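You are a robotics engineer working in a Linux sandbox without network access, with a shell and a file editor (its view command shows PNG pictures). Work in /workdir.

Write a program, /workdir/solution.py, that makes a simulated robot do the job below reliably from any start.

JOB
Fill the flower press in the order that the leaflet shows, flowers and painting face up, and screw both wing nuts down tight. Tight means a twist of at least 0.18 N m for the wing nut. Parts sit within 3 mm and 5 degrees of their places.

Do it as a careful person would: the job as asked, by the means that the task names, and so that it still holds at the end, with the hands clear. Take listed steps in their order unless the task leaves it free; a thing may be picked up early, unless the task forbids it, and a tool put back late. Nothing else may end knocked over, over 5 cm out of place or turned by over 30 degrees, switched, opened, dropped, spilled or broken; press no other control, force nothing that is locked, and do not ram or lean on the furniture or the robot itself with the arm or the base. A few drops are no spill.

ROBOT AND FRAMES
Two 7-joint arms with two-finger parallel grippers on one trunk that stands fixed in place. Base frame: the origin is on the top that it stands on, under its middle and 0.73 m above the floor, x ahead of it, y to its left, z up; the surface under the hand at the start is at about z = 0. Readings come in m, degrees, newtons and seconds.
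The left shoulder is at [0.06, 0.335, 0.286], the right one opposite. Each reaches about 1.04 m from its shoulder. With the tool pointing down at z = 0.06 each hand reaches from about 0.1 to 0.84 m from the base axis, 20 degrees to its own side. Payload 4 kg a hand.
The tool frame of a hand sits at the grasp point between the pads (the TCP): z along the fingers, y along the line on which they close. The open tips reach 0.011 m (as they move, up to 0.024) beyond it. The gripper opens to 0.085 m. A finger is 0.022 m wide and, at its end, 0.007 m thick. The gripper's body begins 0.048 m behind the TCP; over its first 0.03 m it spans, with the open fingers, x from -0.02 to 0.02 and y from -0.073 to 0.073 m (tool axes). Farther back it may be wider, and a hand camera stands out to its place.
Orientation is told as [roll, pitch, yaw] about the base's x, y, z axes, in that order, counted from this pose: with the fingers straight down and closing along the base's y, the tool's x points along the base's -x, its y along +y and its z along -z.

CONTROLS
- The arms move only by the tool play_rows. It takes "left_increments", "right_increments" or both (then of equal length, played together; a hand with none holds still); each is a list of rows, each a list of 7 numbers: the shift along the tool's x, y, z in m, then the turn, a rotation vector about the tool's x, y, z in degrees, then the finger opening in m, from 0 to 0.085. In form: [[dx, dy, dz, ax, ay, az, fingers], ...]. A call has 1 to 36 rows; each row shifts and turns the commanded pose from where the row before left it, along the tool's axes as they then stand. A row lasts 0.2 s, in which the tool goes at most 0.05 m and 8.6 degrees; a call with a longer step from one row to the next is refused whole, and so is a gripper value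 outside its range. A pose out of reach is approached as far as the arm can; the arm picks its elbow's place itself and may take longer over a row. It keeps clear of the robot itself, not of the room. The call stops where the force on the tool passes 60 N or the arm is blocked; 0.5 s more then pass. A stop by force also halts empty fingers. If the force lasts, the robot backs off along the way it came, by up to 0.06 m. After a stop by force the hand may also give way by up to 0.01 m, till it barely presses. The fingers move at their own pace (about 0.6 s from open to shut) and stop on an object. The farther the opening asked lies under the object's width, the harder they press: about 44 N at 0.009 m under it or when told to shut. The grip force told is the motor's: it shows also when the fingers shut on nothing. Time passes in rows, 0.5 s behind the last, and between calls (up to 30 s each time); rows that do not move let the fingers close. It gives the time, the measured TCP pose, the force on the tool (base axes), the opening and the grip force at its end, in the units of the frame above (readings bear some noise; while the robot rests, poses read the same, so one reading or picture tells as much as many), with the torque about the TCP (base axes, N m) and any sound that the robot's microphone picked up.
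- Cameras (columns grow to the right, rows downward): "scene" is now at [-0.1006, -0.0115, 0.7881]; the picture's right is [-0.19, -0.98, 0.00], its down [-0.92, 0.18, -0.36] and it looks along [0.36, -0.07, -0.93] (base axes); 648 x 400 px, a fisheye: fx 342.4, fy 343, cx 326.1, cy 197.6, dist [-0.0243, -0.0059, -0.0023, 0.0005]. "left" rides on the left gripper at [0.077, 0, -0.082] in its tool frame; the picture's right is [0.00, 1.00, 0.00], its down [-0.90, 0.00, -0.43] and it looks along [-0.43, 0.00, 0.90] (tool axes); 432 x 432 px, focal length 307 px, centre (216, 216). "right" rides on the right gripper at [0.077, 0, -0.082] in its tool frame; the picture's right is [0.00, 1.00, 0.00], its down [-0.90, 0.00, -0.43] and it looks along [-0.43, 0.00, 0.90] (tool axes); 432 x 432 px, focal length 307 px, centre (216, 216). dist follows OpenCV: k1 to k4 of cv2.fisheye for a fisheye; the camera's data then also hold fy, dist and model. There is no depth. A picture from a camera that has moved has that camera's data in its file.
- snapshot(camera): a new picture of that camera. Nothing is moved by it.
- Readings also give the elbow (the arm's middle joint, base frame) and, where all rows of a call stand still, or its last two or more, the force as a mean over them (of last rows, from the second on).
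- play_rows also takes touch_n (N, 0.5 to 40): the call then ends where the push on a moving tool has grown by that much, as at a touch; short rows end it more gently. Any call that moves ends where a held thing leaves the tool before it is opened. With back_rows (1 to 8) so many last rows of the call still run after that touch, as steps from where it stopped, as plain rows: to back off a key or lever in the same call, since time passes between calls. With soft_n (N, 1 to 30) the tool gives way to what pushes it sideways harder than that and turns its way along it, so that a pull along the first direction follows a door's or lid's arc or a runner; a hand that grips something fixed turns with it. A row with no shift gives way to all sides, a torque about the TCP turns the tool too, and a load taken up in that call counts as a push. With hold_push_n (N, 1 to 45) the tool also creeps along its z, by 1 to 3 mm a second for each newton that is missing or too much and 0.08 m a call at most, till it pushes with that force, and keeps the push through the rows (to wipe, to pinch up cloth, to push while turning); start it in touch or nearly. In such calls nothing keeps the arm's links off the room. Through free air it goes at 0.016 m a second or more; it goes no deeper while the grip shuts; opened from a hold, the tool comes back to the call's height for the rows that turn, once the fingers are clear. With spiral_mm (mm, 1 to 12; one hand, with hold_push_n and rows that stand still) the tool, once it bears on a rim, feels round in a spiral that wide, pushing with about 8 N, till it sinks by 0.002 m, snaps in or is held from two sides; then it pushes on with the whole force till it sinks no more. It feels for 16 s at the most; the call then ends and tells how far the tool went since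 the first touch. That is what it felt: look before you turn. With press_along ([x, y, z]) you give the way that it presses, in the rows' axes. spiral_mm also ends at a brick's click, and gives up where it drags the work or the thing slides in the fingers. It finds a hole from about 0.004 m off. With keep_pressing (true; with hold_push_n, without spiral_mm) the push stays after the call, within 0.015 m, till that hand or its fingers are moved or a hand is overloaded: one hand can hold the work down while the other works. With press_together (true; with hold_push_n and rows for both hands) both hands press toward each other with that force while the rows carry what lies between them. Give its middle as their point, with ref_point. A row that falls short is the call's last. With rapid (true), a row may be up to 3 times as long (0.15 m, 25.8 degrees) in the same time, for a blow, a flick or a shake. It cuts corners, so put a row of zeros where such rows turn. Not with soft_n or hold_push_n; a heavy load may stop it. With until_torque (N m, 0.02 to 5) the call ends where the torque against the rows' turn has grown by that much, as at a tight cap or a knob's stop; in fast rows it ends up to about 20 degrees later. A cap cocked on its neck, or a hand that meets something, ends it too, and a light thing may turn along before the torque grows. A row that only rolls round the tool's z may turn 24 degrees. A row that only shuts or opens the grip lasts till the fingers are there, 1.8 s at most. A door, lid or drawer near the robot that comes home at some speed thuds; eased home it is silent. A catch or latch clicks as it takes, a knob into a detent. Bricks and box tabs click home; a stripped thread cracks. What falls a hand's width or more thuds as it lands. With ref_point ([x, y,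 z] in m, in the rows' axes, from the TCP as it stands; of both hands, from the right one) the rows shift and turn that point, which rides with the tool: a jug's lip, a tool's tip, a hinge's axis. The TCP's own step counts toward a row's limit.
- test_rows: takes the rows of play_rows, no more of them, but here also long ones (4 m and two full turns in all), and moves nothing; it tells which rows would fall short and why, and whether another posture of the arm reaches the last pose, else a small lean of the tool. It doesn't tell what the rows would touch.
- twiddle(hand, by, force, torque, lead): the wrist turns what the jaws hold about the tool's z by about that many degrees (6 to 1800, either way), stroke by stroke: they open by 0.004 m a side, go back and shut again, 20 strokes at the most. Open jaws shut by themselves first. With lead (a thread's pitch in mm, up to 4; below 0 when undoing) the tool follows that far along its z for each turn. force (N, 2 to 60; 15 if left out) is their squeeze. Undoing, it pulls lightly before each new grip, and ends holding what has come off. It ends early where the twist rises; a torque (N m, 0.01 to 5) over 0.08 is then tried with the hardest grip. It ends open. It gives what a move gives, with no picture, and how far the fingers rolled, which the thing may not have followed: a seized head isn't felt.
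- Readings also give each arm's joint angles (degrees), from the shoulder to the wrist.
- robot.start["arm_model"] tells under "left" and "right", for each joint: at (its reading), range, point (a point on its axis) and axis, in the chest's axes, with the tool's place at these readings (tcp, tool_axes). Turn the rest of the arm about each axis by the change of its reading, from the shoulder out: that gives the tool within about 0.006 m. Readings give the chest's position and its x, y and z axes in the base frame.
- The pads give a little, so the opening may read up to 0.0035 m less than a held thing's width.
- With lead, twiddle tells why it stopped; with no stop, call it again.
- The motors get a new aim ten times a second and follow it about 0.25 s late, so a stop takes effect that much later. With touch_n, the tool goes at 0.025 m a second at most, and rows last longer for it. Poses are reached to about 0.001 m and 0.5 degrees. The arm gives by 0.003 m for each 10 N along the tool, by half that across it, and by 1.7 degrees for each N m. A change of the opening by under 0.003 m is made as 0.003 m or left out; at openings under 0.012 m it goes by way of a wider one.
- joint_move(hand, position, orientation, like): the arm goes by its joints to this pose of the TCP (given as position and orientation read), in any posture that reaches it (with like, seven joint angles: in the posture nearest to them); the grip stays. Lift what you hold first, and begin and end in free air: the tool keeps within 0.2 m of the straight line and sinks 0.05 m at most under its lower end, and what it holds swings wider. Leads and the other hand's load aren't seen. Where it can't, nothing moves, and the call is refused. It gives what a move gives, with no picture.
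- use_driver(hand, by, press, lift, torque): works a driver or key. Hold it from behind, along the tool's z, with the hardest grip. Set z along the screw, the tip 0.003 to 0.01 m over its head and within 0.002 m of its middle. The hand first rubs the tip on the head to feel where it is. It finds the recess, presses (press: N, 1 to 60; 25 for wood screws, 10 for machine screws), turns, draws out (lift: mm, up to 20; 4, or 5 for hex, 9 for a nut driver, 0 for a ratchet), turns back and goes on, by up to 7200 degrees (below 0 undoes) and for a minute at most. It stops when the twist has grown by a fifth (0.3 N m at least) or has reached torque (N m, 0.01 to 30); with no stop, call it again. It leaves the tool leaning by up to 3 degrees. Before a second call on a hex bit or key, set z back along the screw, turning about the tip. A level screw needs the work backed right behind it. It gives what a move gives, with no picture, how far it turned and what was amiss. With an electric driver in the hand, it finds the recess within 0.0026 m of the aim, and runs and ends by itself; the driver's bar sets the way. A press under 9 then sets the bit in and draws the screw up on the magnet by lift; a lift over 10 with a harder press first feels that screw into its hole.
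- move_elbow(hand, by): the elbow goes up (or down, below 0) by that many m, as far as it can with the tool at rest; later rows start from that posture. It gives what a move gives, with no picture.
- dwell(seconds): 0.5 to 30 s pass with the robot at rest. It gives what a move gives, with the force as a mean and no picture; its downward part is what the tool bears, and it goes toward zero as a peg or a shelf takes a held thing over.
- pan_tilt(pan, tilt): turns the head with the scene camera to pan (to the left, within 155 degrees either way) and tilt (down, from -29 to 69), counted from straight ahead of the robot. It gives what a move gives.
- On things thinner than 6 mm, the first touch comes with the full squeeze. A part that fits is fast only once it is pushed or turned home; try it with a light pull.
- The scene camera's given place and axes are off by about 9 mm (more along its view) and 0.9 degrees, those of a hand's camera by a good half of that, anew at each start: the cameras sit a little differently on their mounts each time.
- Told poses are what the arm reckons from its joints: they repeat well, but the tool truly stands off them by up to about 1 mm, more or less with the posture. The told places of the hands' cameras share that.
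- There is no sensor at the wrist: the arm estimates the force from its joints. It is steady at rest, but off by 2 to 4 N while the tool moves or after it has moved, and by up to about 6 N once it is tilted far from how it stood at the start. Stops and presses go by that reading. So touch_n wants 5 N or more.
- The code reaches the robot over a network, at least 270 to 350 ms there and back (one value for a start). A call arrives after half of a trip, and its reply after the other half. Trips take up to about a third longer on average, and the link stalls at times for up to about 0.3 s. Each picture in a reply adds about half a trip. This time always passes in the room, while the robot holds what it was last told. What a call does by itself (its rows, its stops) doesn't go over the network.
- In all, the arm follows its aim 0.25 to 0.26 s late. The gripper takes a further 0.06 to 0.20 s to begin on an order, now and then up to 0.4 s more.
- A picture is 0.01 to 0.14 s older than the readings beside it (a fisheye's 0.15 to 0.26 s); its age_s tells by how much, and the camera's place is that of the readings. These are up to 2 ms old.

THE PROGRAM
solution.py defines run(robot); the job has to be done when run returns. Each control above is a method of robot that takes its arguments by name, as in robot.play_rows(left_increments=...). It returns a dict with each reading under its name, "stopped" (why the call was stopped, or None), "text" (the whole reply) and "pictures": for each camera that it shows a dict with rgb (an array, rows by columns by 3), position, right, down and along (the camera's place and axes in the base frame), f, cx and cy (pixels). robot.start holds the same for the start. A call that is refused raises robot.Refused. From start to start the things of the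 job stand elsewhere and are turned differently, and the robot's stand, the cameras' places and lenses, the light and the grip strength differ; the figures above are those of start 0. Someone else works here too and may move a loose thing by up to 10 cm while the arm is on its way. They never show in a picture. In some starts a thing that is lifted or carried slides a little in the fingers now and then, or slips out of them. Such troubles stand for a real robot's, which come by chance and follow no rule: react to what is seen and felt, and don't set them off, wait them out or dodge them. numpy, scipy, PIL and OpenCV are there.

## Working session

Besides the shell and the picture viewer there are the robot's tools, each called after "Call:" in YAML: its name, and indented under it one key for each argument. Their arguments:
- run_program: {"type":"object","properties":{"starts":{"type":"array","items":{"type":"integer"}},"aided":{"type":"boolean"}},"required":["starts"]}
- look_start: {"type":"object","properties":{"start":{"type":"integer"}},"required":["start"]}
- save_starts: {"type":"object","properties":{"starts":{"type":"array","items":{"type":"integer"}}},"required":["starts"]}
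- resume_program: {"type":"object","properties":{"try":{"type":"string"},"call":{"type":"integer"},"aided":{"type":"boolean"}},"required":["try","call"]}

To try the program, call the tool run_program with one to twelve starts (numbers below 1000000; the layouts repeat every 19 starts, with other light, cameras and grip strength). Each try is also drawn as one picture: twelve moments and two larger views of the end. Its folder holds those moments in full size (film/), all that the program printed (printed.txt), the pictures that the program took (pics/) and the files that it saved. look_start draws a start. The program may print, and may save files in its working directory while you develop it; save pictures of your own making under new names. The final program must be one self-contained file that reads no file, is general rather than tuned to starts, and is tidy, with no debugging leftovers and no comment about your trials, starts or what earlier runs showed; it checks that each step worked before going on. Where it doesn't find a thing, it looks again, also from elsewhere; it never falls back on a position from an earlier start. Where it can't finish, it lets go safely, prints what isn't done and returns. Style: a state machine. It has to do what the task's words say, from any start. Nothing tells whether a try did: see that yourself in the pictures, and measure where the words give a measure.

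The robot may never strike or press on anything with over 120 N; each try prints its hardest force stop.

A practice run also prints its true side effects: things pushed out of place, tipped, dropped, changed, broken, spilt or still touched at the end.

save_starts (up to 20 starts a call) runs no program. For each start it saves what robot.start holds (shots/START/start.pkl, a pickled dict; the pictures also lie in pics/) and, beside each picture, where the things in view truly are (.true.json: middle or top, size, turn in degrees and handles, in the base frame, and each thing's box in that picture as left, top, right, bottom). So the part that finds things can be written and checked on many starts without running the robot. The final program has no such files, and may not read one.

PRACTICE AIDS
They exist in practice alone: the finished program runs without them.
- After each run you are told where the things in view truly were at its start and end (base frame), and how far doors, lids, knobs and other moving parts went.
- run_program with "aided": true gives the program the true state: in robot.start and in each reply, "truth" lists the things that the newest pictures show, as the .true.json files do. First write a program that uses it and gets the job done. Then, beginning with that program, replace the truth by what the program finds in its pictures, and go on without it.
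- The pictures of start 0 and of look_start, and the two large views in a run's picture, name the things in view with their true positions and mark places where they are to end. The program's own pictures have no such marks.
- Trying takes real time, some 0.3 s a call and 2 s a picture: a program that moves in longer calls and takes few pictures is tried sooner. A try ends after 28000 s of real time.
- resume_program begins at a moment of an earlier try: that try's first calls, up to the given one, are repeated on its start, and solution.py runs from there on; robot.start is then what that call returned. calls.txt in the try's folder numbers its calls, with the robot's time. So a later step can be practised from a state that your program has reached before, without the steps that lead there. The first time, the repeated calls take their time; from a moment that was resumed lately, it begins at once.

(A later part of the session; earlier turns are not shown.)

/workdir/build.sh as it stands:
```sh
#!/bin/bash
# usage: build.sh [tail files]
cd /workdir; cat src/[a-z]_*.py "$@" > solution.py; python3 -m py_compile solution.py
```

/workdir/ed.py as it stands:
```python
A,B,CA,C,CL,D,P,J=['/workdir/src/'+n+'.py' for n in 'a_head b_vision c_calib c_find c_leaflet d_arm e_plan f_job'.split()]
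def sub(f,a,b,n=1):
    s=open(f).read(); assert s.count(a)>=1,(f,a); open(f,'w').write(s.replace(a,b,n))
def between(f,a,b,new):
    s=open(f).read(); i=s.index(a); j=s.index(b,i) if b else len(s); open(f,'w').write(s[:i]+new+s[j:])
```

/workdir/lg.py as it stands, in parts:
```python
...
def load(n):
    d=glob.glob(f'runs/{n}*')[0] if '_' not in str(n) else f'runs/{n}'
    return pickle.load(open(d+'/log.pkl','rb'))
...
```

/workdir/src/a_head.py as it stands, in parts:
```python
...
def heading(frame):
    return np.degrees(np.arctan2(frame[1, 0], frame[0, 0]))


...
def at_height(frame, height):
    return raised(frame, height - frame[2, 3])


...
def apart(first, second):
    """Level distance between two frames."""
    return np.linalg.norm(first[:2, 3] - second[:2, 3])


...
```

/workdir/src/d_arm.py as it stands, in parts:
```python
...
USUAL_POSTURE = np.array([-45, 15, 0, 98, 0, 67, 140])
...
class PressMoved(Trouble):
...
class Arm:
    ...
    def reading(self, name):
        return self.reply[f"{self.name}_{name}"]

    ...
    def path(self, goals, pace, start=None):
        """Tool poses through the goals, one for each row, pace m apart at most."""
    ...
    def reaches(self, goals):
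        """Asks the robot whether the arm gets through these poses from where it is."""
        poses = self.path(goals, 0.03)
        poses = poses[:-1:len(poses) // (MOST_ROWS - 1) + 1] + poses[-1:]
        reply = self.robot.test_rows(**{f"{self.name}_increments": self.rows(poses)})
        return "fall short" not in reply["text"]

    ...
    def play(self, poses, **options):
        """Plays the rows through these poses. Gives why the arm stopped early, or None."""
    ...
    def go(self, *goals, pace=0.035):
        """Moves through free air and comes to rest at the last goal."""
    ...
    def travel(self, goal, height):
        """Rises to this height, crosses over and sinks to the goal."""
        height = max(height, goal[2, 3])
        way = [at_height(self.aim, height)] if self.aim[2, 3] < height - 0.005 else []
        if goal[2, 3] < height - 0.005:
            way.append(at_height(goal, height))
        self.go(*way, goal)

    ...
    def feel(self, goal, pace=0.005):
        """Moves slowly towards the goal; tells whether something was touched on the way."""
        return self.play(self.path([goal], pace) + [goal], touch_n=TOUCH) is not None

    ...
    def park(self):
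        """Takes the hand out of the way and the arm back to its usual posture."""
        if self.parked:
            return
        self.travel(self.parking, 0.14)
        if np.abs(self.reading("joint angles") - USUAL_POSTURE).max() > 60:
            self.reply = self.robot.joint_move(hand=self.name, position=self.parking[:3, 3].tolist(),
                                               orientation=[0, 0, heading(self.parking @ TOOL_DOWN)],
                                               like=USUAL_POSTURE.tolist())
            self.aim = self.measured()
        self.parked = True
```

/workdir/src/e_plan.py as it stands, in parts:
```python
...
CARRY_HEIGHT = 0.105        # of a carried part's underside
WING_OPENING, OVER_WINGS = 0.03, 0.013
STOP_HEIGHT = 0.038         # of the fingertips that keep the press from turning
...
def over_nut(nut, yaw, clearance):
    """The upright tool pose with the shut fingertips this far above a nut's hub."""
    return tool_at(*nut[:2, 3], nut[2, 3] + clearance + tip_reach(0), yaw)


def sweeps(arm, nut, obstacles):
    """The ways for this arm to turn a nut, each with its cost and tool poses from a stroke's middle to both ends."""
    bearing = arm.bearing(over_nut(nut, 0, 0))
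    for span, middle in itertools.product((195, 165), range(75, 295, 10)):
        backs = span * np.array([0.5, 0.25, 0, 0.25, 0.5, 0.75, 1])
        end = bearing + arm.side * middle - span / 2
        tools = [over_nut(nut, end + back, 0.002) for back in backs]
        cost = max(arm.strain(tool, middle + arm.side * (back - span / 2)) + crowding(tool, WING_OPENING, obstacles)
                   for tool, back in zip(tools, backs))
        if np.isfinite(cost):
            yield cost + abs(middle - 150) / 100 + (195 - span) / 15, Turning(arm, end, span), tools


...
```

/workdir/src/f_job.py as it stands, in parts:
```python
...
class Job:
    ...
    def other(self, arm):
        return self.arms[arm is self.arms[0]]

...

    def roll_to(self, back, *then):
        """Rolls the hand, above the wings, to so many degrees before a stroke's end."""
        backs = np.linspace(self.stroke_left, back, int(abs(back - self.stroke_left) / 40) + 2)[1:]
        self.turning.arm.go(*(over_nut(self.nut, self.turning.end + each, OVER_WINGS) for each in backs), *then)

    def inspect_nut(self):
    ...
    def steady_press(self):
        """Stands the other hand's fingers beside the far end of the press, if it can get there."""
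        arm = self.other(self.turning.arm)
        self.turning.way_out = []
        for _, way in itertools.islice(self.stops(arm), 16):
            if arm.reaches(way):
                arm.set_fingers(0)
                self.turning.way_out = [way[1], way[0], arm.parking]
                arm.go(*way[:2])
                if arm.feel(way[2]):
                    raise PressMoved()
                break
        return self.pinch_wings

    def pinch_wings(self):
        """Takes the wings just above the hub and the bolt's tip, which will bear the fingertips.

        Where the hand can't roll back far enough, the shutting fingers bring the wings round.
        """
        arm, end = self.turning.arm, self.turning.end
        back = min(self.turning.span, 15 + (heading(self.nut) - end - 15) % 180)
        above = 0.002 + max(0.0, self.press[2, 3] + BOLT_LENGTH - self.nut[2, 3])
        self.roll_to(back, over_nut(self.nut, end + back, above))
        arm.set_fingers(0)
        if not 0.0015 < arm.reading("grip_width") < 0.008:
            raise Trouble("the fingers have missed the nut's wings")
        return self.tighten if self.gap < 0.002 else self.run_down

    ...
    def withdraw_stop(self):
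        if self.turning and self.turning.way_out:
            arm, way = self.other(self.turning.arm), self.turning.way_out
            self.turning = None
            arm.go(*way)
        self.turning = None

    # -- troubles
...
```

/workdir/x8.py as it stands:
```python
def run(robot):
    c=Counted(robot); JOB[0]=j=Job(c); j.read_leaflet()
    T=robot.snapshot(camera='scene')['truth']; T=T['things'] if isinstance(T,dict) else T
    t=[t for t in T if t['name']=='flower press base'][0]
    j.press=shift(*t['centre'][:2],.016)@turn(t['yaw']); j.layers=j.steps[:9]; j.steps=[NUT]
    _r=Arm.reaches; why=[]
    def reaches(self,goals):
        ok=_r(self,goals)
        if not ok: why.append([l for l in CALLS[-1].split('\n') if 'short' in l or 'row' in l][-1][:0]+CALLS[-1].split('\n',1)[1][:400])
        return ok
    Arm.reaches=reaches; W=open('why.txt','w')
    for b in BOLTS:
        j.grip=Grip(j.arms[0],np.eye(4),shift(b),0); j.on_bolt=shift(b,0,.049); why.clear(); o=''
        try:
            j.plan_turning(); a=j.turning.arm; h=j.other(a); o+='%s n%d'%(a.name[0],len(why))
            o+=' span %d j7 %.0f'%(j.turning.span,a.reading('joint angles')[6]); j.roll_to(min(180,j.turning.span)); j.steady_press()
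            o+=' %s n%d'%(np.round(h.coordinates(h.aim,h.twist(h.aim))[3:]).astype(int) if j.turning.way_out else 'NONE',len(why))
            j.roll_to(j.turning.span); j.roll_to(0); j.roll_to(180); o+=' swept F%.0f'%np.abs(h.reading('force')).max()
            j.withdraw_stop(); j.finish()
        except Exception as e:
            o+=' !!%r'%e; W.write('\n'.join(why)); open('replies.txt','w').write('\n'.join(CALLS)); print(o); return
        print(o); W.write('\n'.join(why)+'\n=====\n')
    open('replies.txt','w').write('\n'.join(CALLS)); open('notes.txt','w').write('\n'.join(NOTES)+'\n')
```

View /workdir/runs/030_start10/film.png

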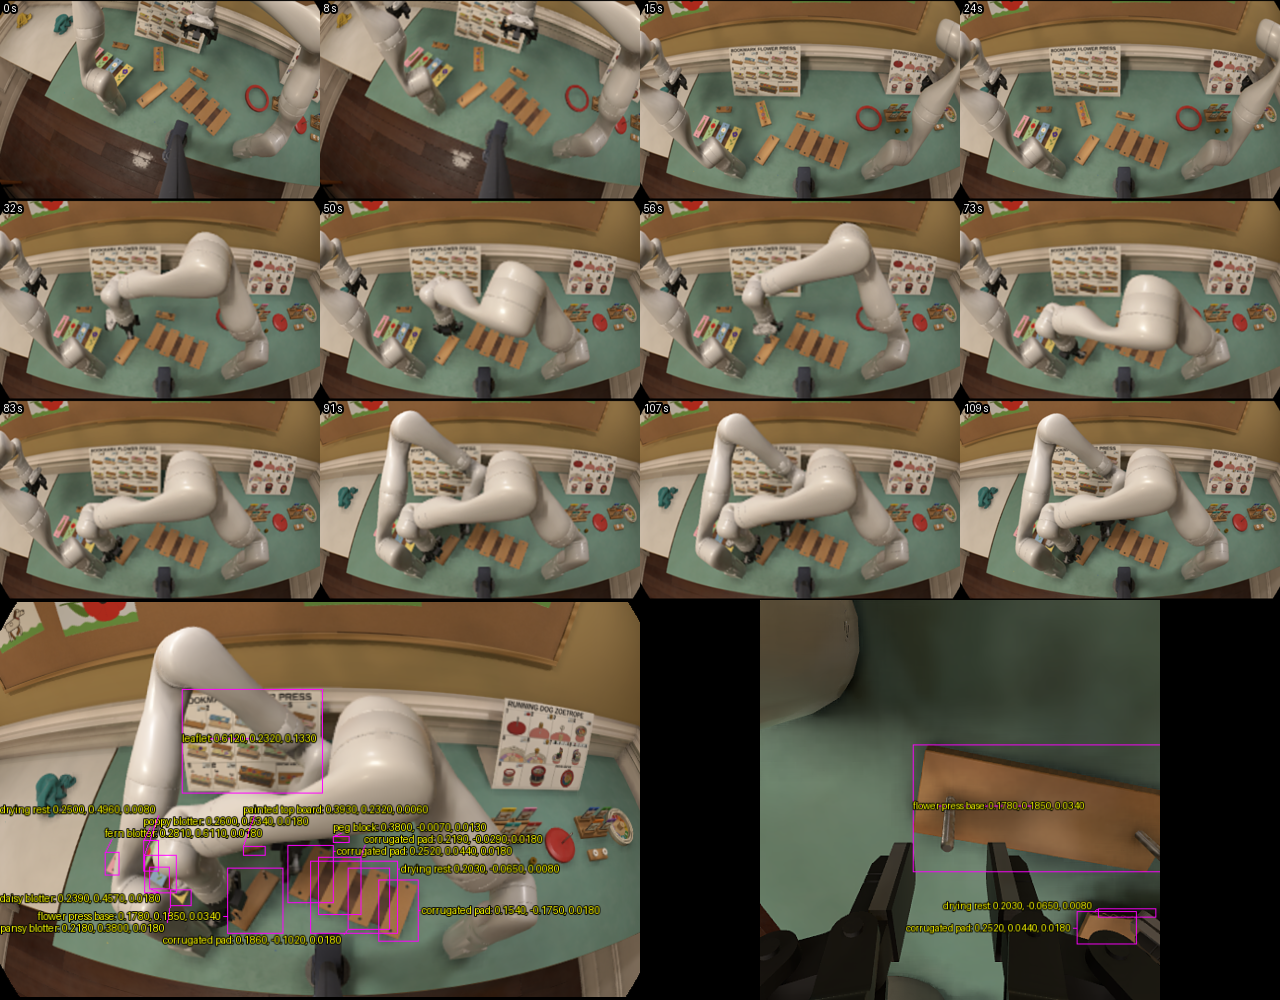

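```bash
cd /workdir; python - <<'E'
from ed import *
sub(P,"for span, middle in itertools.product((195, 165), range(75, 295, 10)):","for span, middle in itertools.product((195, 165, 150, 135), range(75, 315, 10)):")
sub(P,"WING_OPENING, OVER_WINGS = 0.03, 0.013","WING_OPENING, OVER_WINGS = 0.034, 0.013")
sub(J,"back = min(self.turning.span, 15 + (heading(self.nut) - end - 15) % 180)","back = min(self.turning.span, 10 + (heading(self.nut) - end - 10) % 180)")
E
sed -i 's/j.roll_to(0); j.roll_to(180)/j.roll_to(0); j.roll_to(min(180,j.turning.span))/' x8.py; ./build.sh dev.py x8.py; python -c "
import pickle;s=pickle.load(open('shots/0/start.pkl','rb'));m=s['arm_model'];print([j['range'] for j in m['left']['joints']] if 'joints' in m['left'] else m['left'])"
```

```text
{'at': [-3.9, 23.24, -44.92, 88.47, 16.72, 75.26, 136.98], 'range': [[-175.0, 175.0], [-126.0, 126.0], [-175.0, 175.0], [2.0, 145.0], [-175.0, 175.0], [-117.0, 117.0], [-175.0, 175.0]], 'point': [[0.06, 0.33, -0.1283], [0.0596, 0.3354, 0.0], [0.142, 0.3474, 0.1933], [0.221, 0.3482, 0.3884], [0.3647, 0.206, 0.3371], [0.4395, 0.1361, 0.3101], [0.4393, 0.1359, 0.1427]], 'axis': [[0.0, 0.0, -1.0], [-0.068, 0.9977, 0.0], [0.3937, 0.0268, 0.9188], [0.5991, 0.7506, -0.2787], [0.7074, -0.6593, -0.2548], [0.6817, 0.7316, -0.0004], [-0.0006, 0.0, -1.0]], 'slides': [False, False, False, False, False, False, False], 'tcp': [0.4392, 0.1359, 0.0006], 'tool_axes': [[-1.0, -0.0008, 0.0006], [-0.0008, 1.0, 0.0], [-0.0006, 0.0, -1.0]]}
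```

Call:
run_program:
  starts: [1,16,4,6]
  aided: true

```text
start 1: the program ran to its end; ended at 130 s after 47 calls; force stops 0; side effects: none; picture: runs/031_start1/film.png
truly, at the start (base frame, m): flower press base middle [0.209, 0.277, 0.034], turned -157.0 degrees; daisy blotter middle [0.259, 0.472, 0.018], turned 15.0 degrees; corrugated pad middle [0.241, 0.071, 0.018], turned -18.0 degrees; fern blotter middle [0.219, 0.627, 0.018], turned 15.0 degrees; corrugated pad middle [0.216, -0.005, 0.018], turned -18.0 degrees; pansy blotter middle [0.279, 0.395, 0.018], turned 15.0 degrees; corrugated pad middle [0.192, -0.081, 0.018], turned -18.0 degrees; poppy blotter middle [0.239, 0.55, 0.018], turned 15.0 degrees; corrugated pad middle [0.168, -0.157, 0.018], turned -18.0 degrees; painted top board middle [0.425, 0.205, 0.006], turned 98.0 degrees; steel washer middle [0.451, 0.398, 0.022], turned 88.0 degrees; steel washer middle [0.44, -0.032, 0.022], turned 67.0 degrees; wing nut middle [0.454, 0.458, 0.03], turned 88.0 degrees; wing nut middle [0.417, -0.088, 0.03], turned 67.0 degrees; peg block middle [0.428, -0.06, 0.013], turned -113.0 degrees; drying rest middle [0.204, -0.043, 0.008], turned -108.0 degrees
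truly, at the end (base frame, m): flower press base middle [0.209, 0.277, 0.034], turned -157.0 degrees; daisy blotter middle [0.259, 0.472, 0.018], turned 15.0 degrees; corrugated pad middle [0.241, 0.071, 0.018], turned -18.0 degrees; fern blotter middle [0.219, 0.627, 0.018], turned 15.0 degrees; corrugated pad middle [0.216, -0.005, 0.018], turned -18.0 degrees; pansy blotter middle [0.279, 0.395, 0.018], turned 15.0 degrees; corrugated pad middle [0.192, -0.081, 0.018], turned -18.0 degrees; poppy blotter middle [0.239, 0.55, 0.018], turned 15.0 degrees; corrugated pad middle [0.168, -0.157, 0.018], turned -18.0 degrees; painted top board middle [0.425, 0.205, 0.006], turned 98.0 degrees; steel washer middle [0.451, 0.398, 0.022], turned 88.0 degrees; wing nut middle [0.454, 0.458, 0.03], turned 88.0 degrees; picture card middle [0.348, -0.6, 0.055], turned -90.0 degrees; picture card middle [0.398, -0.6, 0.055], turned -90.0 degrees; picture card middle [0.348, -0.52, 0.055], turned -90.0 degrees; picture card middle [0.398, -0.52, 0.055], turned -90.0 degrees
r n0 span 195 j7 -52 NONE n0 swept F1
r n16 span 135 j7 -167 [160 -20  25] n16 swept F2 !!Trouble("the right arm doesn't reach its goal")

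start 16: the program ran to its end; ended at 127 s after 33 calls; force stops 0; side effects: none; picture: runs/031_start16/film.png
truly, at the start (base frame, m): flower press base middle [0.211, 0.244, 0.034], turned -157.0 degrees; daisy blotter middle [0.234, 0.438, 0.018], turned 3.0 degrees; corrugated pad middle [0.145, -0.016, 0.018], turned 25.0 degrees; fern blotter middle [0.224, 0.597, 0.018], turned 3.0 degrees; corrugated pad middle [0.179, -0.089, 0.018], turned 25.0 degrees; pansy blotter middle [0.238, 0.358, 0.018], turned 3.0 degrees; corrugated pad middle [0.213, -0.161, 0.018], turned 25.0 degrees; poppy blotter middle [0.229, 0.518, 0.018], turned 3.0 degrees; corrugated pad middle [0.247, -0.234, 0.018], turned 25.0 degrees; painted top board middle [0.401, 0.162, 0.006], turned 104.0 degrees; steel washer middle [0.4, 0.405, 0.022], turned 52.0 degrees; steel washer middle [0.467, 0.007, 0.022], turned 68.0 degrees; wing nut middle [0.437, 0.452, 0.03], turned 52.0 degrees; wing nut middle [0.445, -0.048, 0.03], turned 68.0 degrees; peg block middle [0.456, -0.02, 0.013], turned -112.0 degrees; peg block middle [0.418, 0.428, 0.013], turned -128.0 degrees
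truly, at the end (base frame, m): flower press base middle [0.211, 0.244, 0.034], turned -157.0 degrees; daisy blotter middle [0.234, 0.438, 0.018], turned 3.0 degrees; corrugated pad middle [0.145, -0.016, 0.018], turned 25.0 degrees; fern blotter middle [0.224, 0.597, 0.018], turned 3.0 degrees; corrugated pad middle [0.179, -0.089, 0.018], turned 25.0 degrees; pansy blotter middle [0.238, 0.358, 0.018], turned 3.0 degrees; corrugated pad middle [0.213, -0.161, 0.018], turned 25.0 degrees; poppy blotter middle [0.229, 0.518, 0.018], turned 3.0 degrees; corrugated pad middle [0.247, -0.234, 0.018], turned 25.0 degrees; painted top board middle [0.401, 0.162, 0.006], turned 104.0 degrees; steel washer middle [0.4, 0.405, 0.022], turned 52.0 degrees; wing nut middle [0.437, 0.452, 0.03], turned 52.0 degrees; picture card middle [0.348, -0.65, 0.055], turned -90.0 degrees; picture card middle [0.348, -0.57, 0.055], turned -90.0 degrees; picture card middle [0.398, -0.65, 0.055], turned -90.0 degrees; picture card middle [0.398, -0.57, 0.055], turned -90.0 degrees
r n0 span 195 j7 -49 NONE n0 swept F2
r n5 span 195 j7 -167 [160 -20  25] n5 swept F2

start 4: the program ran to its end; ended at 118 s after 27 calls; force stops 0; side effects: none; picture: runs/031_start4/film.png
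truly, at the start (base frame, m): flower press base middle [0.238, 0.146, 0.034], turned 109.0 degrees; daisy blotter middle [0.279, 0.384, 0.018], turned 23.0 degrees; corrugated pad middle [0.332, -0.018, 0.018], turned -18.0 degrees; fern blotter middle [0.217, 0.531, 0.018], turned 23.0 degrees; corrugated pad middle [0.308, -0.094, 0.018], turned -18.0 degrees; pansy blotter middle [0.31, 0.31, 0.018], turned 23.0 degrees; corrugated pad middle [0.283, -0.17, 0.018], turned -18.0 degrees; poppy blotter middle [0.248, 0.458, 0.018], turned 23.0 degrees; corrugated pad middle [0.258, -0.246, 0.018], turned -18.0 degrees; painted top board middle [0.394, 0.094, 0.006], turned 170.0 degrees; steel washer middle [0.438, 0.406, 0.022], turned 116.0 degrees; steel washer middle [0.489, 0.01, 0.022], turned 97.0 degrees; wing nut middle [0.411, 0.46, 0.03], turned 116.0 degrees; wing nut middle [0.497, -0.049, 0.03], turned 97.0 degrees; peg block middle [0.493, -0.02, 0.013], turned -83.0 degrees; drying rest middle [0.295, -0.132, 0.008], turned -108.0 degrees
truly, at the end (base frame, m): flower press base middle [0.238, 0.146, 0.034], turned 109.0 degrees; daisy blotter middle [0.279, 0.384, 0.018], turned 23.0 degrees; corrugated pad middle [0.332, -0.018, 0.018], turned -18.0 degrees; fern blotter middle [0.217, 0.531, 0.018], turned 23.0 degrees; corrugated pad middle [0.308, -0.094, 0.018], turned -18.0 degrees; pansy blotter middle [0.31, 0.31, 0.018], turned 23.0 degrees; corrugated pad middle [0.283, -0.17, 0.018], turned -18.0 degrees; poppy blotter middle [0.248, 0.458, 0.018], turned 23.0 degrees; corrugated pad middle [0.258, -0.246, 0.018], turned -18.0 degrees; painted top board middle [0.394, 0.094, 0.006], turned 170.0 degrees; steel washer middle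 [0.438, 0.406, 0.022], turned 116.0 degrees; wing nut middle [0.411, 0.46, 0.03], turned 116.0 degrees; picture card middle [0.348, -0.65, 0.055], turned -90.0 degrees; picture card middle [0.348, -0.57, 0.055], turned -90.0 degrees; picture card middle [0.398, -0.65, 0.055], turned -90.0 degrees; picture card middle [0.398, -0.57, 0.055], turned -90.0 degrees
r n0 span 195 j7 -39 [60 50  0] n0 swept F3
r n0 span 195 j7 -52 NONE n0 swept F2

start 6: the program ran to its end; ended at 130 s after 33 calls; force stops 0; side effects: none; picture: runs/031_start6/film.png
truly, at the start (base frame, m): flower press base middle [0.228, -0.224, 0.034], turned -15.0 degrees; daisy blotter middle [0.19, 0.049, 0.018], turned 0.0 degrees; corrugated pad middle [0.303, -0.345, 0.018], turned 4.0 degrees; fern blotter middle [0.189, 0.209, 0.018], turned 0.0 degrees; corrugated pad middle [0.309, -0.425, 0.018], turned 4.0 degrees; pansy blotter middle [0.19, -0.031, 0.018], turned 0.0 degrees; corrugated pad middle [0.314, -0.505, 0.018], turned 4.0 degrees; poppy blotter middle [0.189, 0.129, 0.018], turned 0.0 degrees; corrugated pad middle [0.32, -0.584, 0.018], turned 4.0 degrees; painted top board middle [0.412, -0.105, 0.006], turned 139.0 degrees; steel washer middle [0.47, 0.009, 0.022], turned 89.0 degrees; steel washer middle [0.464, -0.303, 0.022], turned 95.0 degrees; wing nut middle [0.471, 0.069, 0.03], turned 89.0 degrees; wing nut middle [0.469, -0.363, 0.03], turned 95.0 degrees; peg block middle [0.47, 0.039, 0.013], turned -91.0 degrees; peg block middle [0.466, -0.333, 0.013], turned -85.0 degrees
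truly, at the end (base frame, m): flower press base middle [0.228, -0.224, 0.034], turned -15.0 degrees; daisy blotter middle [0.19, 0.049, 0.018], turned 0.0 degrees; corrugated pad middle [0.303, -0.345, 0.018], turned 4.0 degrees; fern blotter middle [0.189, 0.209, 0.018], turned 0.0 degrees; corrugated pad middle [0.309, -0.425, 0.018], turned 4.0 degrees; pansy blotter middle [0.19, -0.031, 0.018], turned 0.0 degrees; corrugated pad middle [0.314, -0.505, 0.018], turned 4.0 degrees; poppy blotter middle [0.189, 0.129, 0.018], turned 0.0 degrees; corrugated pad middle [0.32, -0.584, 0.018], turned 4.0 degrees; painted top board middle [0.412, -0.105, 0.006], turned 139.0 degrees; steel washer middle [0.47, 0.009, 0.022], turned 89.0 degrees; wing nut middle [0.471, 0.069, 0.03], turned 89.0 degrees; peg block middle [0.466, -0.333, 0.013], turned -85.0 degrees; drying rest middle [0.312, -0.465, 0.008], turned -86.0 degrees; leaflet middle [0.627, -0.144, 0.133], turned -90.0 degrees; peg block middle [0.47, 0.039, 0.013], turned -91.0 degrees
l n0 span 195 j7 124 [-80  50   0] n0 swept F4
r n0 span 195 j7 -60 [120  50   0] n0 swept F1 !!Trouble("the left arm doesn't reach its goal")
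```

```bash
cd /workdir; cat > rp.sh <<'E'
#!/bin/bash
# rp.sh RUN N : last N calls in short
python - "$@" <<'P'
import sys,re
t=open('runs/%s/replies.txt'%sys.argv[1]).read(); n=int(sys.argv[2]); end=int(sys.argv[3]) if len(sys.argv)>3 else 10**9
cs=[c for c in re.split(r'\n(?=#\d)',t) if int(c.split()[0][1:])<=end][-n:]
for c in cs:
    L=c.split('\n'); h=L[0]; side='left' if 'left' in h else 'right'
    keep=[l.split(':',1)[1] for l in L[1:] if re.match(side+r'_(position|orientation|joint|force|grip_width)',l)]
    rest=[l[:260] for l in L[1:] if not re.match(r'(left|right)_|chest|head|time|(left|right) joints allow',l)]
    print(h[:110],*keep,*rest)
P
E
chmod +x rp.sh; ./rp.sh 031_start1 6; echo; ./rp.sh 031_start6 12
```

```text
#41 steady_press play_rows {'right_increments': 22}  [0.1538, 0.2533, 0.101]  [0.2, -0.3, -156.3]  [0.4, 0.2, 0.6]  0.0344  [83.5, 48.9, 5.7, 70.1, -5.0, 61.5, -53.6]
#42 steady_press play_rows {'left_increments': 21}  [0.3301, 0.6195, 0.2617]  [0.0, -0.1, 86.6]  [-1.2, -0.2, 0.2]  0.0  [-34.5, 14.6, 16.1, 98.7, -4.2, 67.3, 145.1]
#43 finish play_rows {'left_increments': 3}  [0.33, 0.6195, 0.2617]  [0.0, -0.1, 86.7]  [-1.3, -0.1, 0.2]  0.0  [-34.5, 14.6, 16.1, 98.7, -4.2, 67.2, 145.0]
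#44 finish play_rows {'right_increments': 36}  [0.1536, 0.2539, 0.1747]  [0.1, -0.2, -156.3]  [1.0, 0.1, -1.7]  0.0344  [83.5, 44.5, 5.8, 64.5, -4.4, 71.5, -54.2] right hand out of reach, approached as far as the arm can: row 3 (row 3: the arm would meet the other arm; short by 0.021 m and 0.0 degrees)
#45 finish play_rows {'right_increments': 3}  [0.1537, 0.2538, 0.1739]  [0.2, -0.3, -156.3]  [1.0, 0.0, -1.6]  0.0344  [83.5, 44.5, 5.8, 64.5, -4.4, 71.5, -54.2] right hand out of reach, approached as far as the arm can: row 1 (row 1: the arm would meet the other arm; short by 0.034 m and 3.0 degrees)
#46 finish play_rows {'right_increments': 33}  [0.3266, -0.622, 0.2577]  [0.1, 0.3, -86.7]  [0.8, 1.1, -1.5]  0.0344  [-18.7, 16.5, 38.1, 99.7, -11.2, 67.8, 153.2]

#21 plan_turning play_rows {'right_increments': 15}  [0.2875, -0.2395, 0.1033]  [-0.1, -0.1, -122.7]  [1.3, -0.3, 0.8]  0.034  [1.0, 16.2, -24.4, 138.3, 14.3, 27.7, 20.0]
#22 plan_turning play_rows {'right_increments': 14}  [0.2885, -0.2398, 0.1013]  [0.2, -0.2, 139.8]  [0.8, 0.0, -0.3]  0.034  [23.0, 14.8, 2.2, 138.9, -1.4, 26.6, -59.7]
#23 plan_turning play_rows {'right_increments': 27}  [0.2878, -0.2399, 0.102]  [0.2, 0.1, -40.3]  [-0.8, -1.6, -1.5]  0.034  [-16.4, 21.1, -46.6, 138.0, 30.6, 30.6, 84.6]
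#24 steady_press test_rows {'left_increments': 19} every row is in reach
#25 steady_press play_rows {'left_increments': 2}  [0.3289, 0.6193, 0.2605]  [0.1, 0.0, 86.5]  [-0.2, -0.1, 0.3]  0.0  [-8.5, 18.5, 51.5, 99.7, -15.4, 69.2, 157.6]
#26 steady_press play_rows {'left_increments': 34}  [0.1625, -0.1517, 0.0836]  [0.0, 49.8, 120.0]  [1.1, 1.2, 1.3]  0.0  [49.5, 71.8, -68.8, 137.3, -48.0, -94.6, 47.5]
#27 steady_press play_rows {'left_increments': 8, 'touch_n': 6.0}  [0.1614, -0.1522, 0.0534]  [-0.1, 49.8, 119.9]  [1.0, 0.4, 0.8]  0.0  [51.0, 76.2, -64.6, 136.9, -43.0, -96.4, 45.6]
#28 steady_press play_rows {'right_increments': 4}  [0.2881, -0.2398, 0.1017]  [0.2, 0.0, -25.1]  [1.3, -1.5, 0.0]  0.034  [-19.3, 22.7, -50.8, 137.9, 34.3, 31.8, 95.7]
#29 steady_press play_rows {'right_increments': 27}  [0.2881, -0.2398, 0.1013]  [0.1, -0.1, 140.0]  [1.6, -1.1, -0.8]  0.034  [24.2, 14.6, 3.4, 139.1, -2.0, 26.4, -59.1]
#30 steady_press play_rows {'right_increments': 27}  [0.2882, -0.2398, 0.1017]  [-0.1, 0.1, -40.2]  [1.2, -1.5, 0.1]  0.034  [-15.1, 21.0, -45.2, 137.8, 29.8, 30.6, 85.4]
#31 steady_press play_rows {'left_increments': 35}  [0.3441, 0.3559, 0.2055]  [0.0, 22.2, 101.5]  [0.4, 0.3, -0.3]  0.0  [-51.8, 95.4, -147.9, 122.7, -122.8, -117.4, 175.5] left hand out of reach, approached as far as the arm can: row 24 (row 24: joint 6, 7 at its end (1 is at the shoulder); short by 0.023 m and 2.0 degrees)
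#32 steady_press play_rows {'left_increments': 10}  [0.3436, 0.3563, 0.2055]  [0.0, 22.0, 101.6]  [0.5, -0.2, 0.1]  0.0  [-51.9, 95.3, -147.9, 122.8, -122.9, -117.5, 175.3] left hand out of reach, approached as far as the arm can: row 1 (row 1: joint 6, 7 at its end (1 is at the shoulder); short by 0.033 m and 3.0 degrees)
```

```bash
cd /workdir; python - <<'E'
from ed import *
sub(D,'''        """Rises to this height, crosses over and sinks to the goal."""
        height = max(height, goal[2, 3])
''','''        """Rises to this height, crosses over and sinks to the goal."""
''')
sub(D,'''        self.travel(self.parking, 0.14)
        if np.abs(self.reading("joint angles") - USUAL_POSTURE).max() > 60:
''','''        self.play(self.path([at_height(self.aim, max(self.aim[2, 3], 0.15)), self.parking], 0.035))
        if (apart(self.aim, self.parking) > 0.02
                or np.abs(self.reading("joint angles") - USUAL_POSTURE).max() > 60):
''')
sub(J,'''                self.turning.way_out = [way[1], way[0], arm.parking]
                arm.go(*way[:2])
                if arm.feel(way[2]):
                    raise PressMoved()
                break
''','''                self.turning.way_out = way[1::-1]
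                arm.go(*way[:2])
                if arm.feel(way[2]):
                    raise PressMoved()
                if not self.turning.arm.reaches(self.rolling(self.turning.span, 0)):
                    self.withdraw_stop()
                break
''')
sub(J,'''    def roll_to(self, back, *then):
        """Rolls the hand, above the wings, to so many degrees before a stroke's end."""
        backs = np.linspace(self.stroke_left, back, int(abs(back - self.stroke_left) / 40) + 2)[1:]
        self.turning.arm.go(*(over_nut(self.nut, self.turning.end + each, OVER_WINGS) for each in backs), *then)
''','''    def rolling(self, first, last):
        """Tool poses above the wings, from so many degrees before a stroke's end to so many."""
        return [over_nut(self.nut, self.turning.end + back, OVER_WINGS)
                for back in np.linspace(first, last, int(abs(last - first) / 40) + 2)]

    def roll_to(self, back, *then):
        self.turning.arm.go(*self.rolling(self.stroke_left, back)[1:], *then)
''')
sub(J,'''        if self.turning and self.turning.way_out:
            arm, way = self.other(self.turning.arm), self.turning.way_out
            self.turning = None
            arm.go(*way)
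        self.turning = None
''','''        if self.turning and self.turning.way_out:
            arm, way = self.other(self.turning.arm), self.turning.way_out
            self.turning.way_out = []
            arm.go(*way)
            arm.park()
''')
E
grep -n "turning" src/f_job.py | head -60; ./build.sh dev.py; cat nt.sh nn.sh
```

```text
30:        self.turning, self.strokes, self.idle_torques = None, 0, [0.08]
424:        return self.plan_turning
448:    def plan_turning(self):
452:        for _, turning, tools in sorted(options, key=lambda option: option[0] + stop_cost[option[1].arm]):
453:            arm = self.use(turning.arm)
457:                self.turning = turning
464:        return (heading(self.turning.arm.aim @ TOOL_DOWN) - self.turning.end + 90) % 360 - 90
468:        return [over_nut(self.nut, self.turning.end + back, OVER_WINGS)
472:        self.turning.arm.go(*self.rolling(self.stroke_left, back)[1:], *then)
476:        arm, bolt = self.turning.arm, self.grip.bolt
478:        self.roll_to(min(180, self.turning.span))
493:        if self.turning.tight:
495:        return self.steady_press if self.turning.way_out is None else self.pinch_wings
499:        arm = self.other(self.turning.arm)
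500:        self.turning.way_out = []
504:                self.turning.way_out = way[1::-1]
508:                if not self.turning.arm.reaches(self.rolling(self.turning.span, 0)):
518:        arm, end = self.turning.arm, self.turning.end
519:        back = min(self.turning.span, 10 + (heading(self.nut) - end - 10) % 180)
529:        arm = self.turning.arm
537:        arm, torques = self.turning.arm, []
538:        push = RUNNING_PUSH if self.turning.way_out else HOLDING_PUSH
541:        while self.stroke_left > 3 and not self.turning.tight:
544:            self.turning.tight = len(torques) > 2 and np.mean(torques[-3:]) > TIGHT
550:        arm = self.turning.arm
556:        if self.strokes > MOST_STROKES and not self.turning.tight:
570:        if self.turning and self.turning.way_out:
571:            arm, way = self.other(self.turning.arm), self.turning.way_out
572:            self.turning.way_out = []
621:        return self.find_part if self.on_bolt is None else self.plan_turning
#!/bin/bash
# compact notes
grep -v "${2:-find_part\|approach\|lay_down}" /workdir/runs/$1/notes.txt | sed 's/bolt/b/g; s/side/s/g; s/end/e/g' | cut -c1-${3:-150}
#!/bin/bash
# nut notes, leaving out uneventful strokes
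grep "set_nut\|plan_turning\|inspect_nut\|tighten\|!!!\|find_press_again" runs/$1/notes.txt | sed 's/inspect_nut/I/; s/ s0.0//; s/nut bore/b/; s/Trouble//' | awk '{ if ($3=="I") { for(i=1;i<=NF;i++) if ($i ~ /^y/) y=substr($i,2)+0; d=y-py; if(d<0)d=-d; py=y; if (d<1.5 && last=="I") next }; last=$3; print }' | cut -c1-${2:-125}
```

Call:
run_program:
  starts: [1,6,10]

```text
start 1: the program ran to its end; ended at 740 s after 448 calls; force stops 0; side effects: none; picture: runs/032_start1/film.png
truly, at the start (base frame, m): flower press base middle [0.209, 0.277, 0.034], turned -157.0 degrees; daisy blotter middle [0.259, 0.472, 0.018], turned 15.0 degrees; corrugated pad middle [0.241, 0.071, 0.018], turned -18.0 degrees; fern blotter middle [0.219, 0.627, 0.018], turned 15.0 degrees; corrugated pad middle [0.216, -0.005, 0.018], turned -18.0 degrees; pansy blotter middle [0.279, 0.395, 0.018], turned 15.0 degrees; corrugated pad middle [0.192, -0.081, 0.018], turned -18.0 degrees; poppy blotter middle [0.239, 0.55, 0.018], turned 15.0 degrees; corrugated pad middle [0.168, -0.157, 0.018], turned -18.0 degrees; painted top board middle [0.425, 0.205, 0.006], turned 98.0 degrees; steel washer middle [0.451, 0.398, 0.022], turned 88.0 degrees; steel washer middle [0.44, -0.032, 0.022], turned 67.0 degrees; wing nut middle [0.454, 0.458, 0.03], turned 88.0 degrees; wing nut middle [0.417, -0.088, 0.03], turned 67.0 degrees; peg block middle [0.428, -0.06, 0.013], turned -113.0 degrees; drying rest middle [0.204, -0.043, 0.008], turned -108.0 degrees
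truly, at the end (base frame, m): flower press base middle [0.256, 0.242, 0.034], turned -164.0 degrees; painted top board middle [0.256, 0.244, 0.049], turned 16.0 degrees; steel washer middle [0.196, 0.225, 0.055], turned -41.0 degrees; steel washer middle [0.315, 0.26, 0.055], turned -144.0 degrees; picture card middle [0.348, -0.6, 0.055], turned -90.0 degrees; picture card middle [0.398, -0.6, 0.055], turned -90.0 degrees; picture card middle [0.348, -0.52, 0.055], turned -90.0 degrees; picture card middle [0.398, -0.52, 0.055], turned -90.0 degrees; card rack middle [0.373, -0.56, 0.015], turned -90.0 degrees; spindle knob middle [0.263, -0.54, 0.012], turned 90.0 degrees; zoetrope foot middle [0.313, -0.75, 0.041], turned -90.0 degrees; drying rest middle [0.249, 0.511, 0.008], turned -75.0 degrees; peg block middle [0.453, 0.428, 0.013], turned -92.0 degrees; picture card middle [0.348, -0.9, 0.055], turned -90.0 degrees; rim ring middle [0.363, -0.375, 0.007], turned -90.0 degrees; leaflet middle [0.634, -0.75, 0.133], turned -90.0 degrees
set_nut: the nut doesn't go onto the bolt
carry_ring: the wing nut can't be made out in the fingers
carry_ring: the wing nut can't be made out in the fingers
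carry_ring: the press isn't where it was
set_nut: the nut doesn't go onto the bolt
line_up: the wing nut can't be made out in the fingers
set_nut: the nut doesn't go onto the bolt
Not done: wing nut, wing nut

start 6: the program ran to its end; ended at 613 s after 362 calls; force stops 0; side effects: none; picture: runs/032_start6/film.png
truly, at the start (base frame, m): flower press base middle [0.228, -0.224, 0.034], turned -15.0 degrees; daisy blotter middle [0.19, 0.049, 0.018], turned 0.0 degrees; corrugated pad middle [0.303, -0.345, 0.018], turned 4.0 degrees; fern blotter middle [0.189, 0.209, 0.018], turned 0.0 degrees; corrugated pad middle [0.309, -0.425, 0.018], turned 4.0 degrees; pansy blotter middle [0.19, -0.031, 0.018], turned 0.0 degrees; corrugated pad middle [0.314, -0.505, 0.018], turned 4.0 degrees; poppy blotter middle [0.189, 0.129, 0.018], turned 0.0 degrees; corrugated pad middle [0.32, -0.584, 0.018], turned 4.0 degrees; painted top board middle [0.412, -0.105, 0.006], turned 139.0 degrees; steel washer middle [0.47, 0.009, 0.022], turned 89.0 degrees; steel washer middle [0.464, -0.303, 0.022], turned 95.0 degrees; wing nut middle [0.471, 0.069, 0.03], turned 89.0 degrees; wing nut middle [0.469, -0.363, 0.03], turned 95.0 degrees; peg block middle [0.47, 0.039, 0.013], turned -91.0 degrees; peg block middle [0.466, -0.333, 0.013], turned -85.0 degrees
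truly, at the end (base frame, m): flower press base middle [0.228, -0.224, 0.034], turned -15.0 degrees; daisy blotter middle [0.228, -0.225, 0.017], turned 165.0 degrees; corrugated pad middle [0.229, -0.224, 0.034], turned -14.0 degrees; fern blotter middle [0.227, -0.224, 0.024], turned 165.0 degrees; corrugated pad middle [0.227, -0.224, 0.028], turned -16.0 degrees; pansy blotter middle [0.228, -0.224, 0.031], turned 165.0 degrees; corrugated pad middle [0.228, -0.225, 0.021], turned -16.0 degrees; painted top board middle [0.229, -0.224, 0.049], turned 165.0 degrees; steel washer middle [0.464, -0.303, 0.022], turned 95.0 degrees; wing nut middle [0.469, -0.363, 0.03], turned 95.0 degrees; teal painting smock middle [0.499, 0.683, 0.024], its own corners (two of the hem, then the upper outer ends) [[0.512, 0.779, 0.005], [0.587, 0.597, 0.003], [0.523, 0.64, 0.008], [0.444, 0.678, 0.003]], the middle of its top edge [0.564, 0.707, 0.001], 20% lying open; rim ring middle [0.363, -0.775, 0.007], turned -90.0 degrees; drying rest middle [0.312, -0.465, 0.008], turned -86.0 degrees; picture card middle [0.348, -0.92, 0.055], turned -90.0 degrees; picture card middle [0.398, -0.92, 0.055], turned -90.0 degrees; peg block middle [0.466, -0.333, 0.013], turned -85.0 degrees
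carry: the part has slipped out of the fingers
approach: the washer isn't where it was
approach: the washer isn't where it was
approach: the washer isn't where it was
approach: the washer isn't where it was
approach: the washer isn't where it was
approach: the washer isn't where it was
approach: the washer isn't where it was
Not done: washer, washer, wing nut, wing nut

start 10: the program ran to its end; ended at 1075 s after 664 calls; force stops 0; side effects: none; picture: runs/032_start10/film.png
truly, at the start (base frame, m): flower press base middle [0.178, 0.185, 0.034], turned 152.0 degrees; daisy blotter middle [0.239, 0.457, 0.018], turned -15.0 degrees; corrugated pad middle [0.252, 0.044, 0.018], turned -24.0 degrees; fern blotter middle [0.281, 0.611, 0.018], turned -15.0 degrees; corrugated pad middle [0.219, -0.029, 0.018], turned -24.0 degrees; pansy blotter middle [0.218, 0.38, 0.018], turned -15.0 degrees; corrugated pad middle [0.186, -0.102, 0.018], turned -24.0 degrees; poppy blotter middle [0.26, 0.534, 0.018], turned -15.0 degrees; corrugated pad middle [0.154, -0.175, 0.018], turned -24.0 degrees; painted top board middle [0.393, 0.232, 0.006], turned 22.0 degrees; steel washer middle [0.412, 0.457, 0.022], turned 92.0 degrees; steel washer middle [0.387, 0.022, 0.022], turned 77.0 degrees; wing nut middle [0.41, 0.517, 0.03], turned 92.0 degrees; wing nut middle [0.373, -0.036, 0.03], turned 77.0 degrees; peg block middle [0.38, -0.007, 0.013], turned -103.0 degrees; drying rest middle [0.203, -0.065, 0.008], turned -114.0 degrees
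truly, at the end (base frame, m): flower press base middle [0.176, 0.198, 0.034], turned 147.0 degrees; corrugated pad middle [0.176, 0.197, 0.028], turned -33.0 degrees; painted top board middle [0.177, 0.197, 0.049], turned -33.0 degrees; steel washer middle [0.125, 0.231, 0.056], turned -35.0 degrees; wing nut middle [0.124, 0.231, 0.072], turned -33.0 degrees; picture card middle [0.348, -0.6, 0.055], turned -90.0 degrees; picture card middle [0.398, -0.6, 0.055], turned -90.0 degrees; picture card middle [0.348, -0.52, 0.055], turned -90.0 degrees; picture card middle [0.398, -0.52, 0.055], turned -90.0 degrees; card rack middle [0.373, -0.56, 0.015], turned -90.0 degrees; spindle knob middle [0.263, -0.54, 0.012], turned 90.0 degrees; zoetrope foot middle [0.313, -0.75, 0.041], turned -90.0 degrees; drying rest middle [0.25, 0.496, 0.008], turned -105.0 degrees; peg block middle [0.411, 0.487, 0.013], turned -88.0 degrees; picture card middle [0.348, -0.9, 0.055], turned -90.0 degrees; rim ring middle [0.363, -0.375, 0.007], turned -90.0 degrees
inspect_nut: the press isn't where it was
plan_turning: no arm can turn the nut
plan_turning: no arm can turn the nut
plan_turning: no arm can turn the nut
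plan_turning: no arm can turn the nut
plan_turning: no arm can turn the nut
plan_turning: no arm can turn the nut
plan_turning: no arm can turn the nut
Not done: wing nut
```

```bash
cd /workdir; ./nt.sh 032_start1 'zzz' 170 | tail -52
```

```text
572 c336 find_part [97:98] 
572 c337 plan [98:98] washer [451.1 397.8  23.1] y87.7 s0.0 left pitch 28 cost 1.5
576 c339 approach [98:99] [450.9 397.9  23.2] y87.7 s0.0
583 c344 take [99:100] w 0.0211 f 17.2 hold [ 9.3  5.1 17.6] y-150.1 s28.2
591 c349 carry_ring [100:102] [209.1 277.7  15.8] y23.0 s0.0 hold [10.7  6.  17.5] y-150.1 s28.4
596 c353 line_up [102:104] hold [10.7  5.9 17.6] y-150.1 s28.3 bore24/0.71 rim24/0.92
598 c355 thread [104:105] hold [10.7  5.9 17.6] y-150.1 s28.3 bore24/0.83 rim24/0.92
603 c358 lay_down [105:105] 
603 c359 check_place [105:106] rim36/0.94
610 c363 find_part [106:107] 
616 c365 plan [107:107] wing nut [416.3 -87.2  29. ] y67.0 s0.0 right pitch 8 cost 0.9
620 c367 approach [107:108] [417.3 -87.3  29. ] y67.0 s0.0
629 c372 take [108:109] w 0.0136 f 37.9 hold [-3.5  0.3 18. ] y0.0 s7.9
635 c377 carry_ring [109:111] [209.4 278.2  16.7] y22.9 s0.0 hold [-3.2  0.3 18. ] y0.0 s7.7
645 c385 line_up [111:115] hold [-3.1  0.2 18. ] y-0.0 s7.5 bore19/0.95 rim17/0.94
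!!! set_nut: Trouble("the nut doesn't go onto the b")
648 c387 set_nut [115:116] ?TypeError("'NoneType' object is not subscriptable")
650 c388 recover [116:116] 
650 c388 go_on [116:116] 
!!! carry_ring: Trouble("the wing nut can't be made out in the fingers")
653 c392 carry_ring [116:117] [209.4 278.2  16.7] y22.9 s0.0 hold [-3.2  0.3 18. ] y-0.0 s7.6
655 c393 recover [117:117] 
655 c393 go_on [117:117] 
!!! carry_ring: Trouble("the wing nut can't be made out in the fingers")
660 c398 carry_ring [117:119] [209.4 278.2  16.7] y22.9 s0.0 hold [-2.   1.9 18.8] y0.2 s3.1
661 c399 recover [119:119] 
661 c399 go_on [119:119] 
!!! carry_ring: PressMoved("the press isn't where it was")
666 c404 carry_ring [119:121] [209.4 278.2  16.7] y22.9 s0.0 hold [-1.2  4.  19. ] y0.1 s5.1
668 c405 recover [121:121] 
678 c409 survey_press [121:122] [255.5 243.9  14.7] y15.7 s0.0
682 c410 go_on [122:122] 
693 c416 carry_ring [122:124] [255.8 242.9  16.2] y15.6 s0.0 hold [-2.4  3.4 18.9] y-0.1 s7.7
698 c420 line_up [124:126] hold [-2.2  3.3 18.9] y-0.2 s7.7 bore10/0.70 rim14/0.50
!!! set_nut: Trouble("the nut doesn't go onto the b")
700 c422 set_nut [126:127] ?TypeError("'NoneType' object is not subscriptable")
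702 c423 recover [127:127] 
702 c423 go_on [127:127] 
707 c428 carry_ring [127:129] [255.8 243.1  15.9] y15.8 s0.0 hold [ 0.2  4.1 19.8] y-0.1 s2.5
!!! line_up: Trouble("the wing nut can't be made out in the fingers")
710 c430 line_up [129:130] hold [ 0.2  4.1 19.8] y-0.1 s2.5 bore9/0.56 rim14/0.50
712 c431 recover [130:130] 
712 c431 go_on [130:130] 
716 c436 carry_ring [130:132] [256.1 242.7  16.7] y15.8 s0.0 hold [-0.1  3.8 19.8] y-0.1 s2.5
722 c440 line_up [132:134] hold [ 0.3  4.  19.8] y-0.1 s2.6 bore10/0.70 rim14/0.71
!!! set_nut: Trouble("the nut doesn't go onto the b")
724 c442 set_nut [134:135] ?TypeError("'NoneType' object is not subscriptable")
726 c443 recover [135:135] 
726 c443 go_on [135:135] 
736 c447 put_back [135:135] 
736 c447 go_on [135:135] 
740 c448 finish [135:135] 
```

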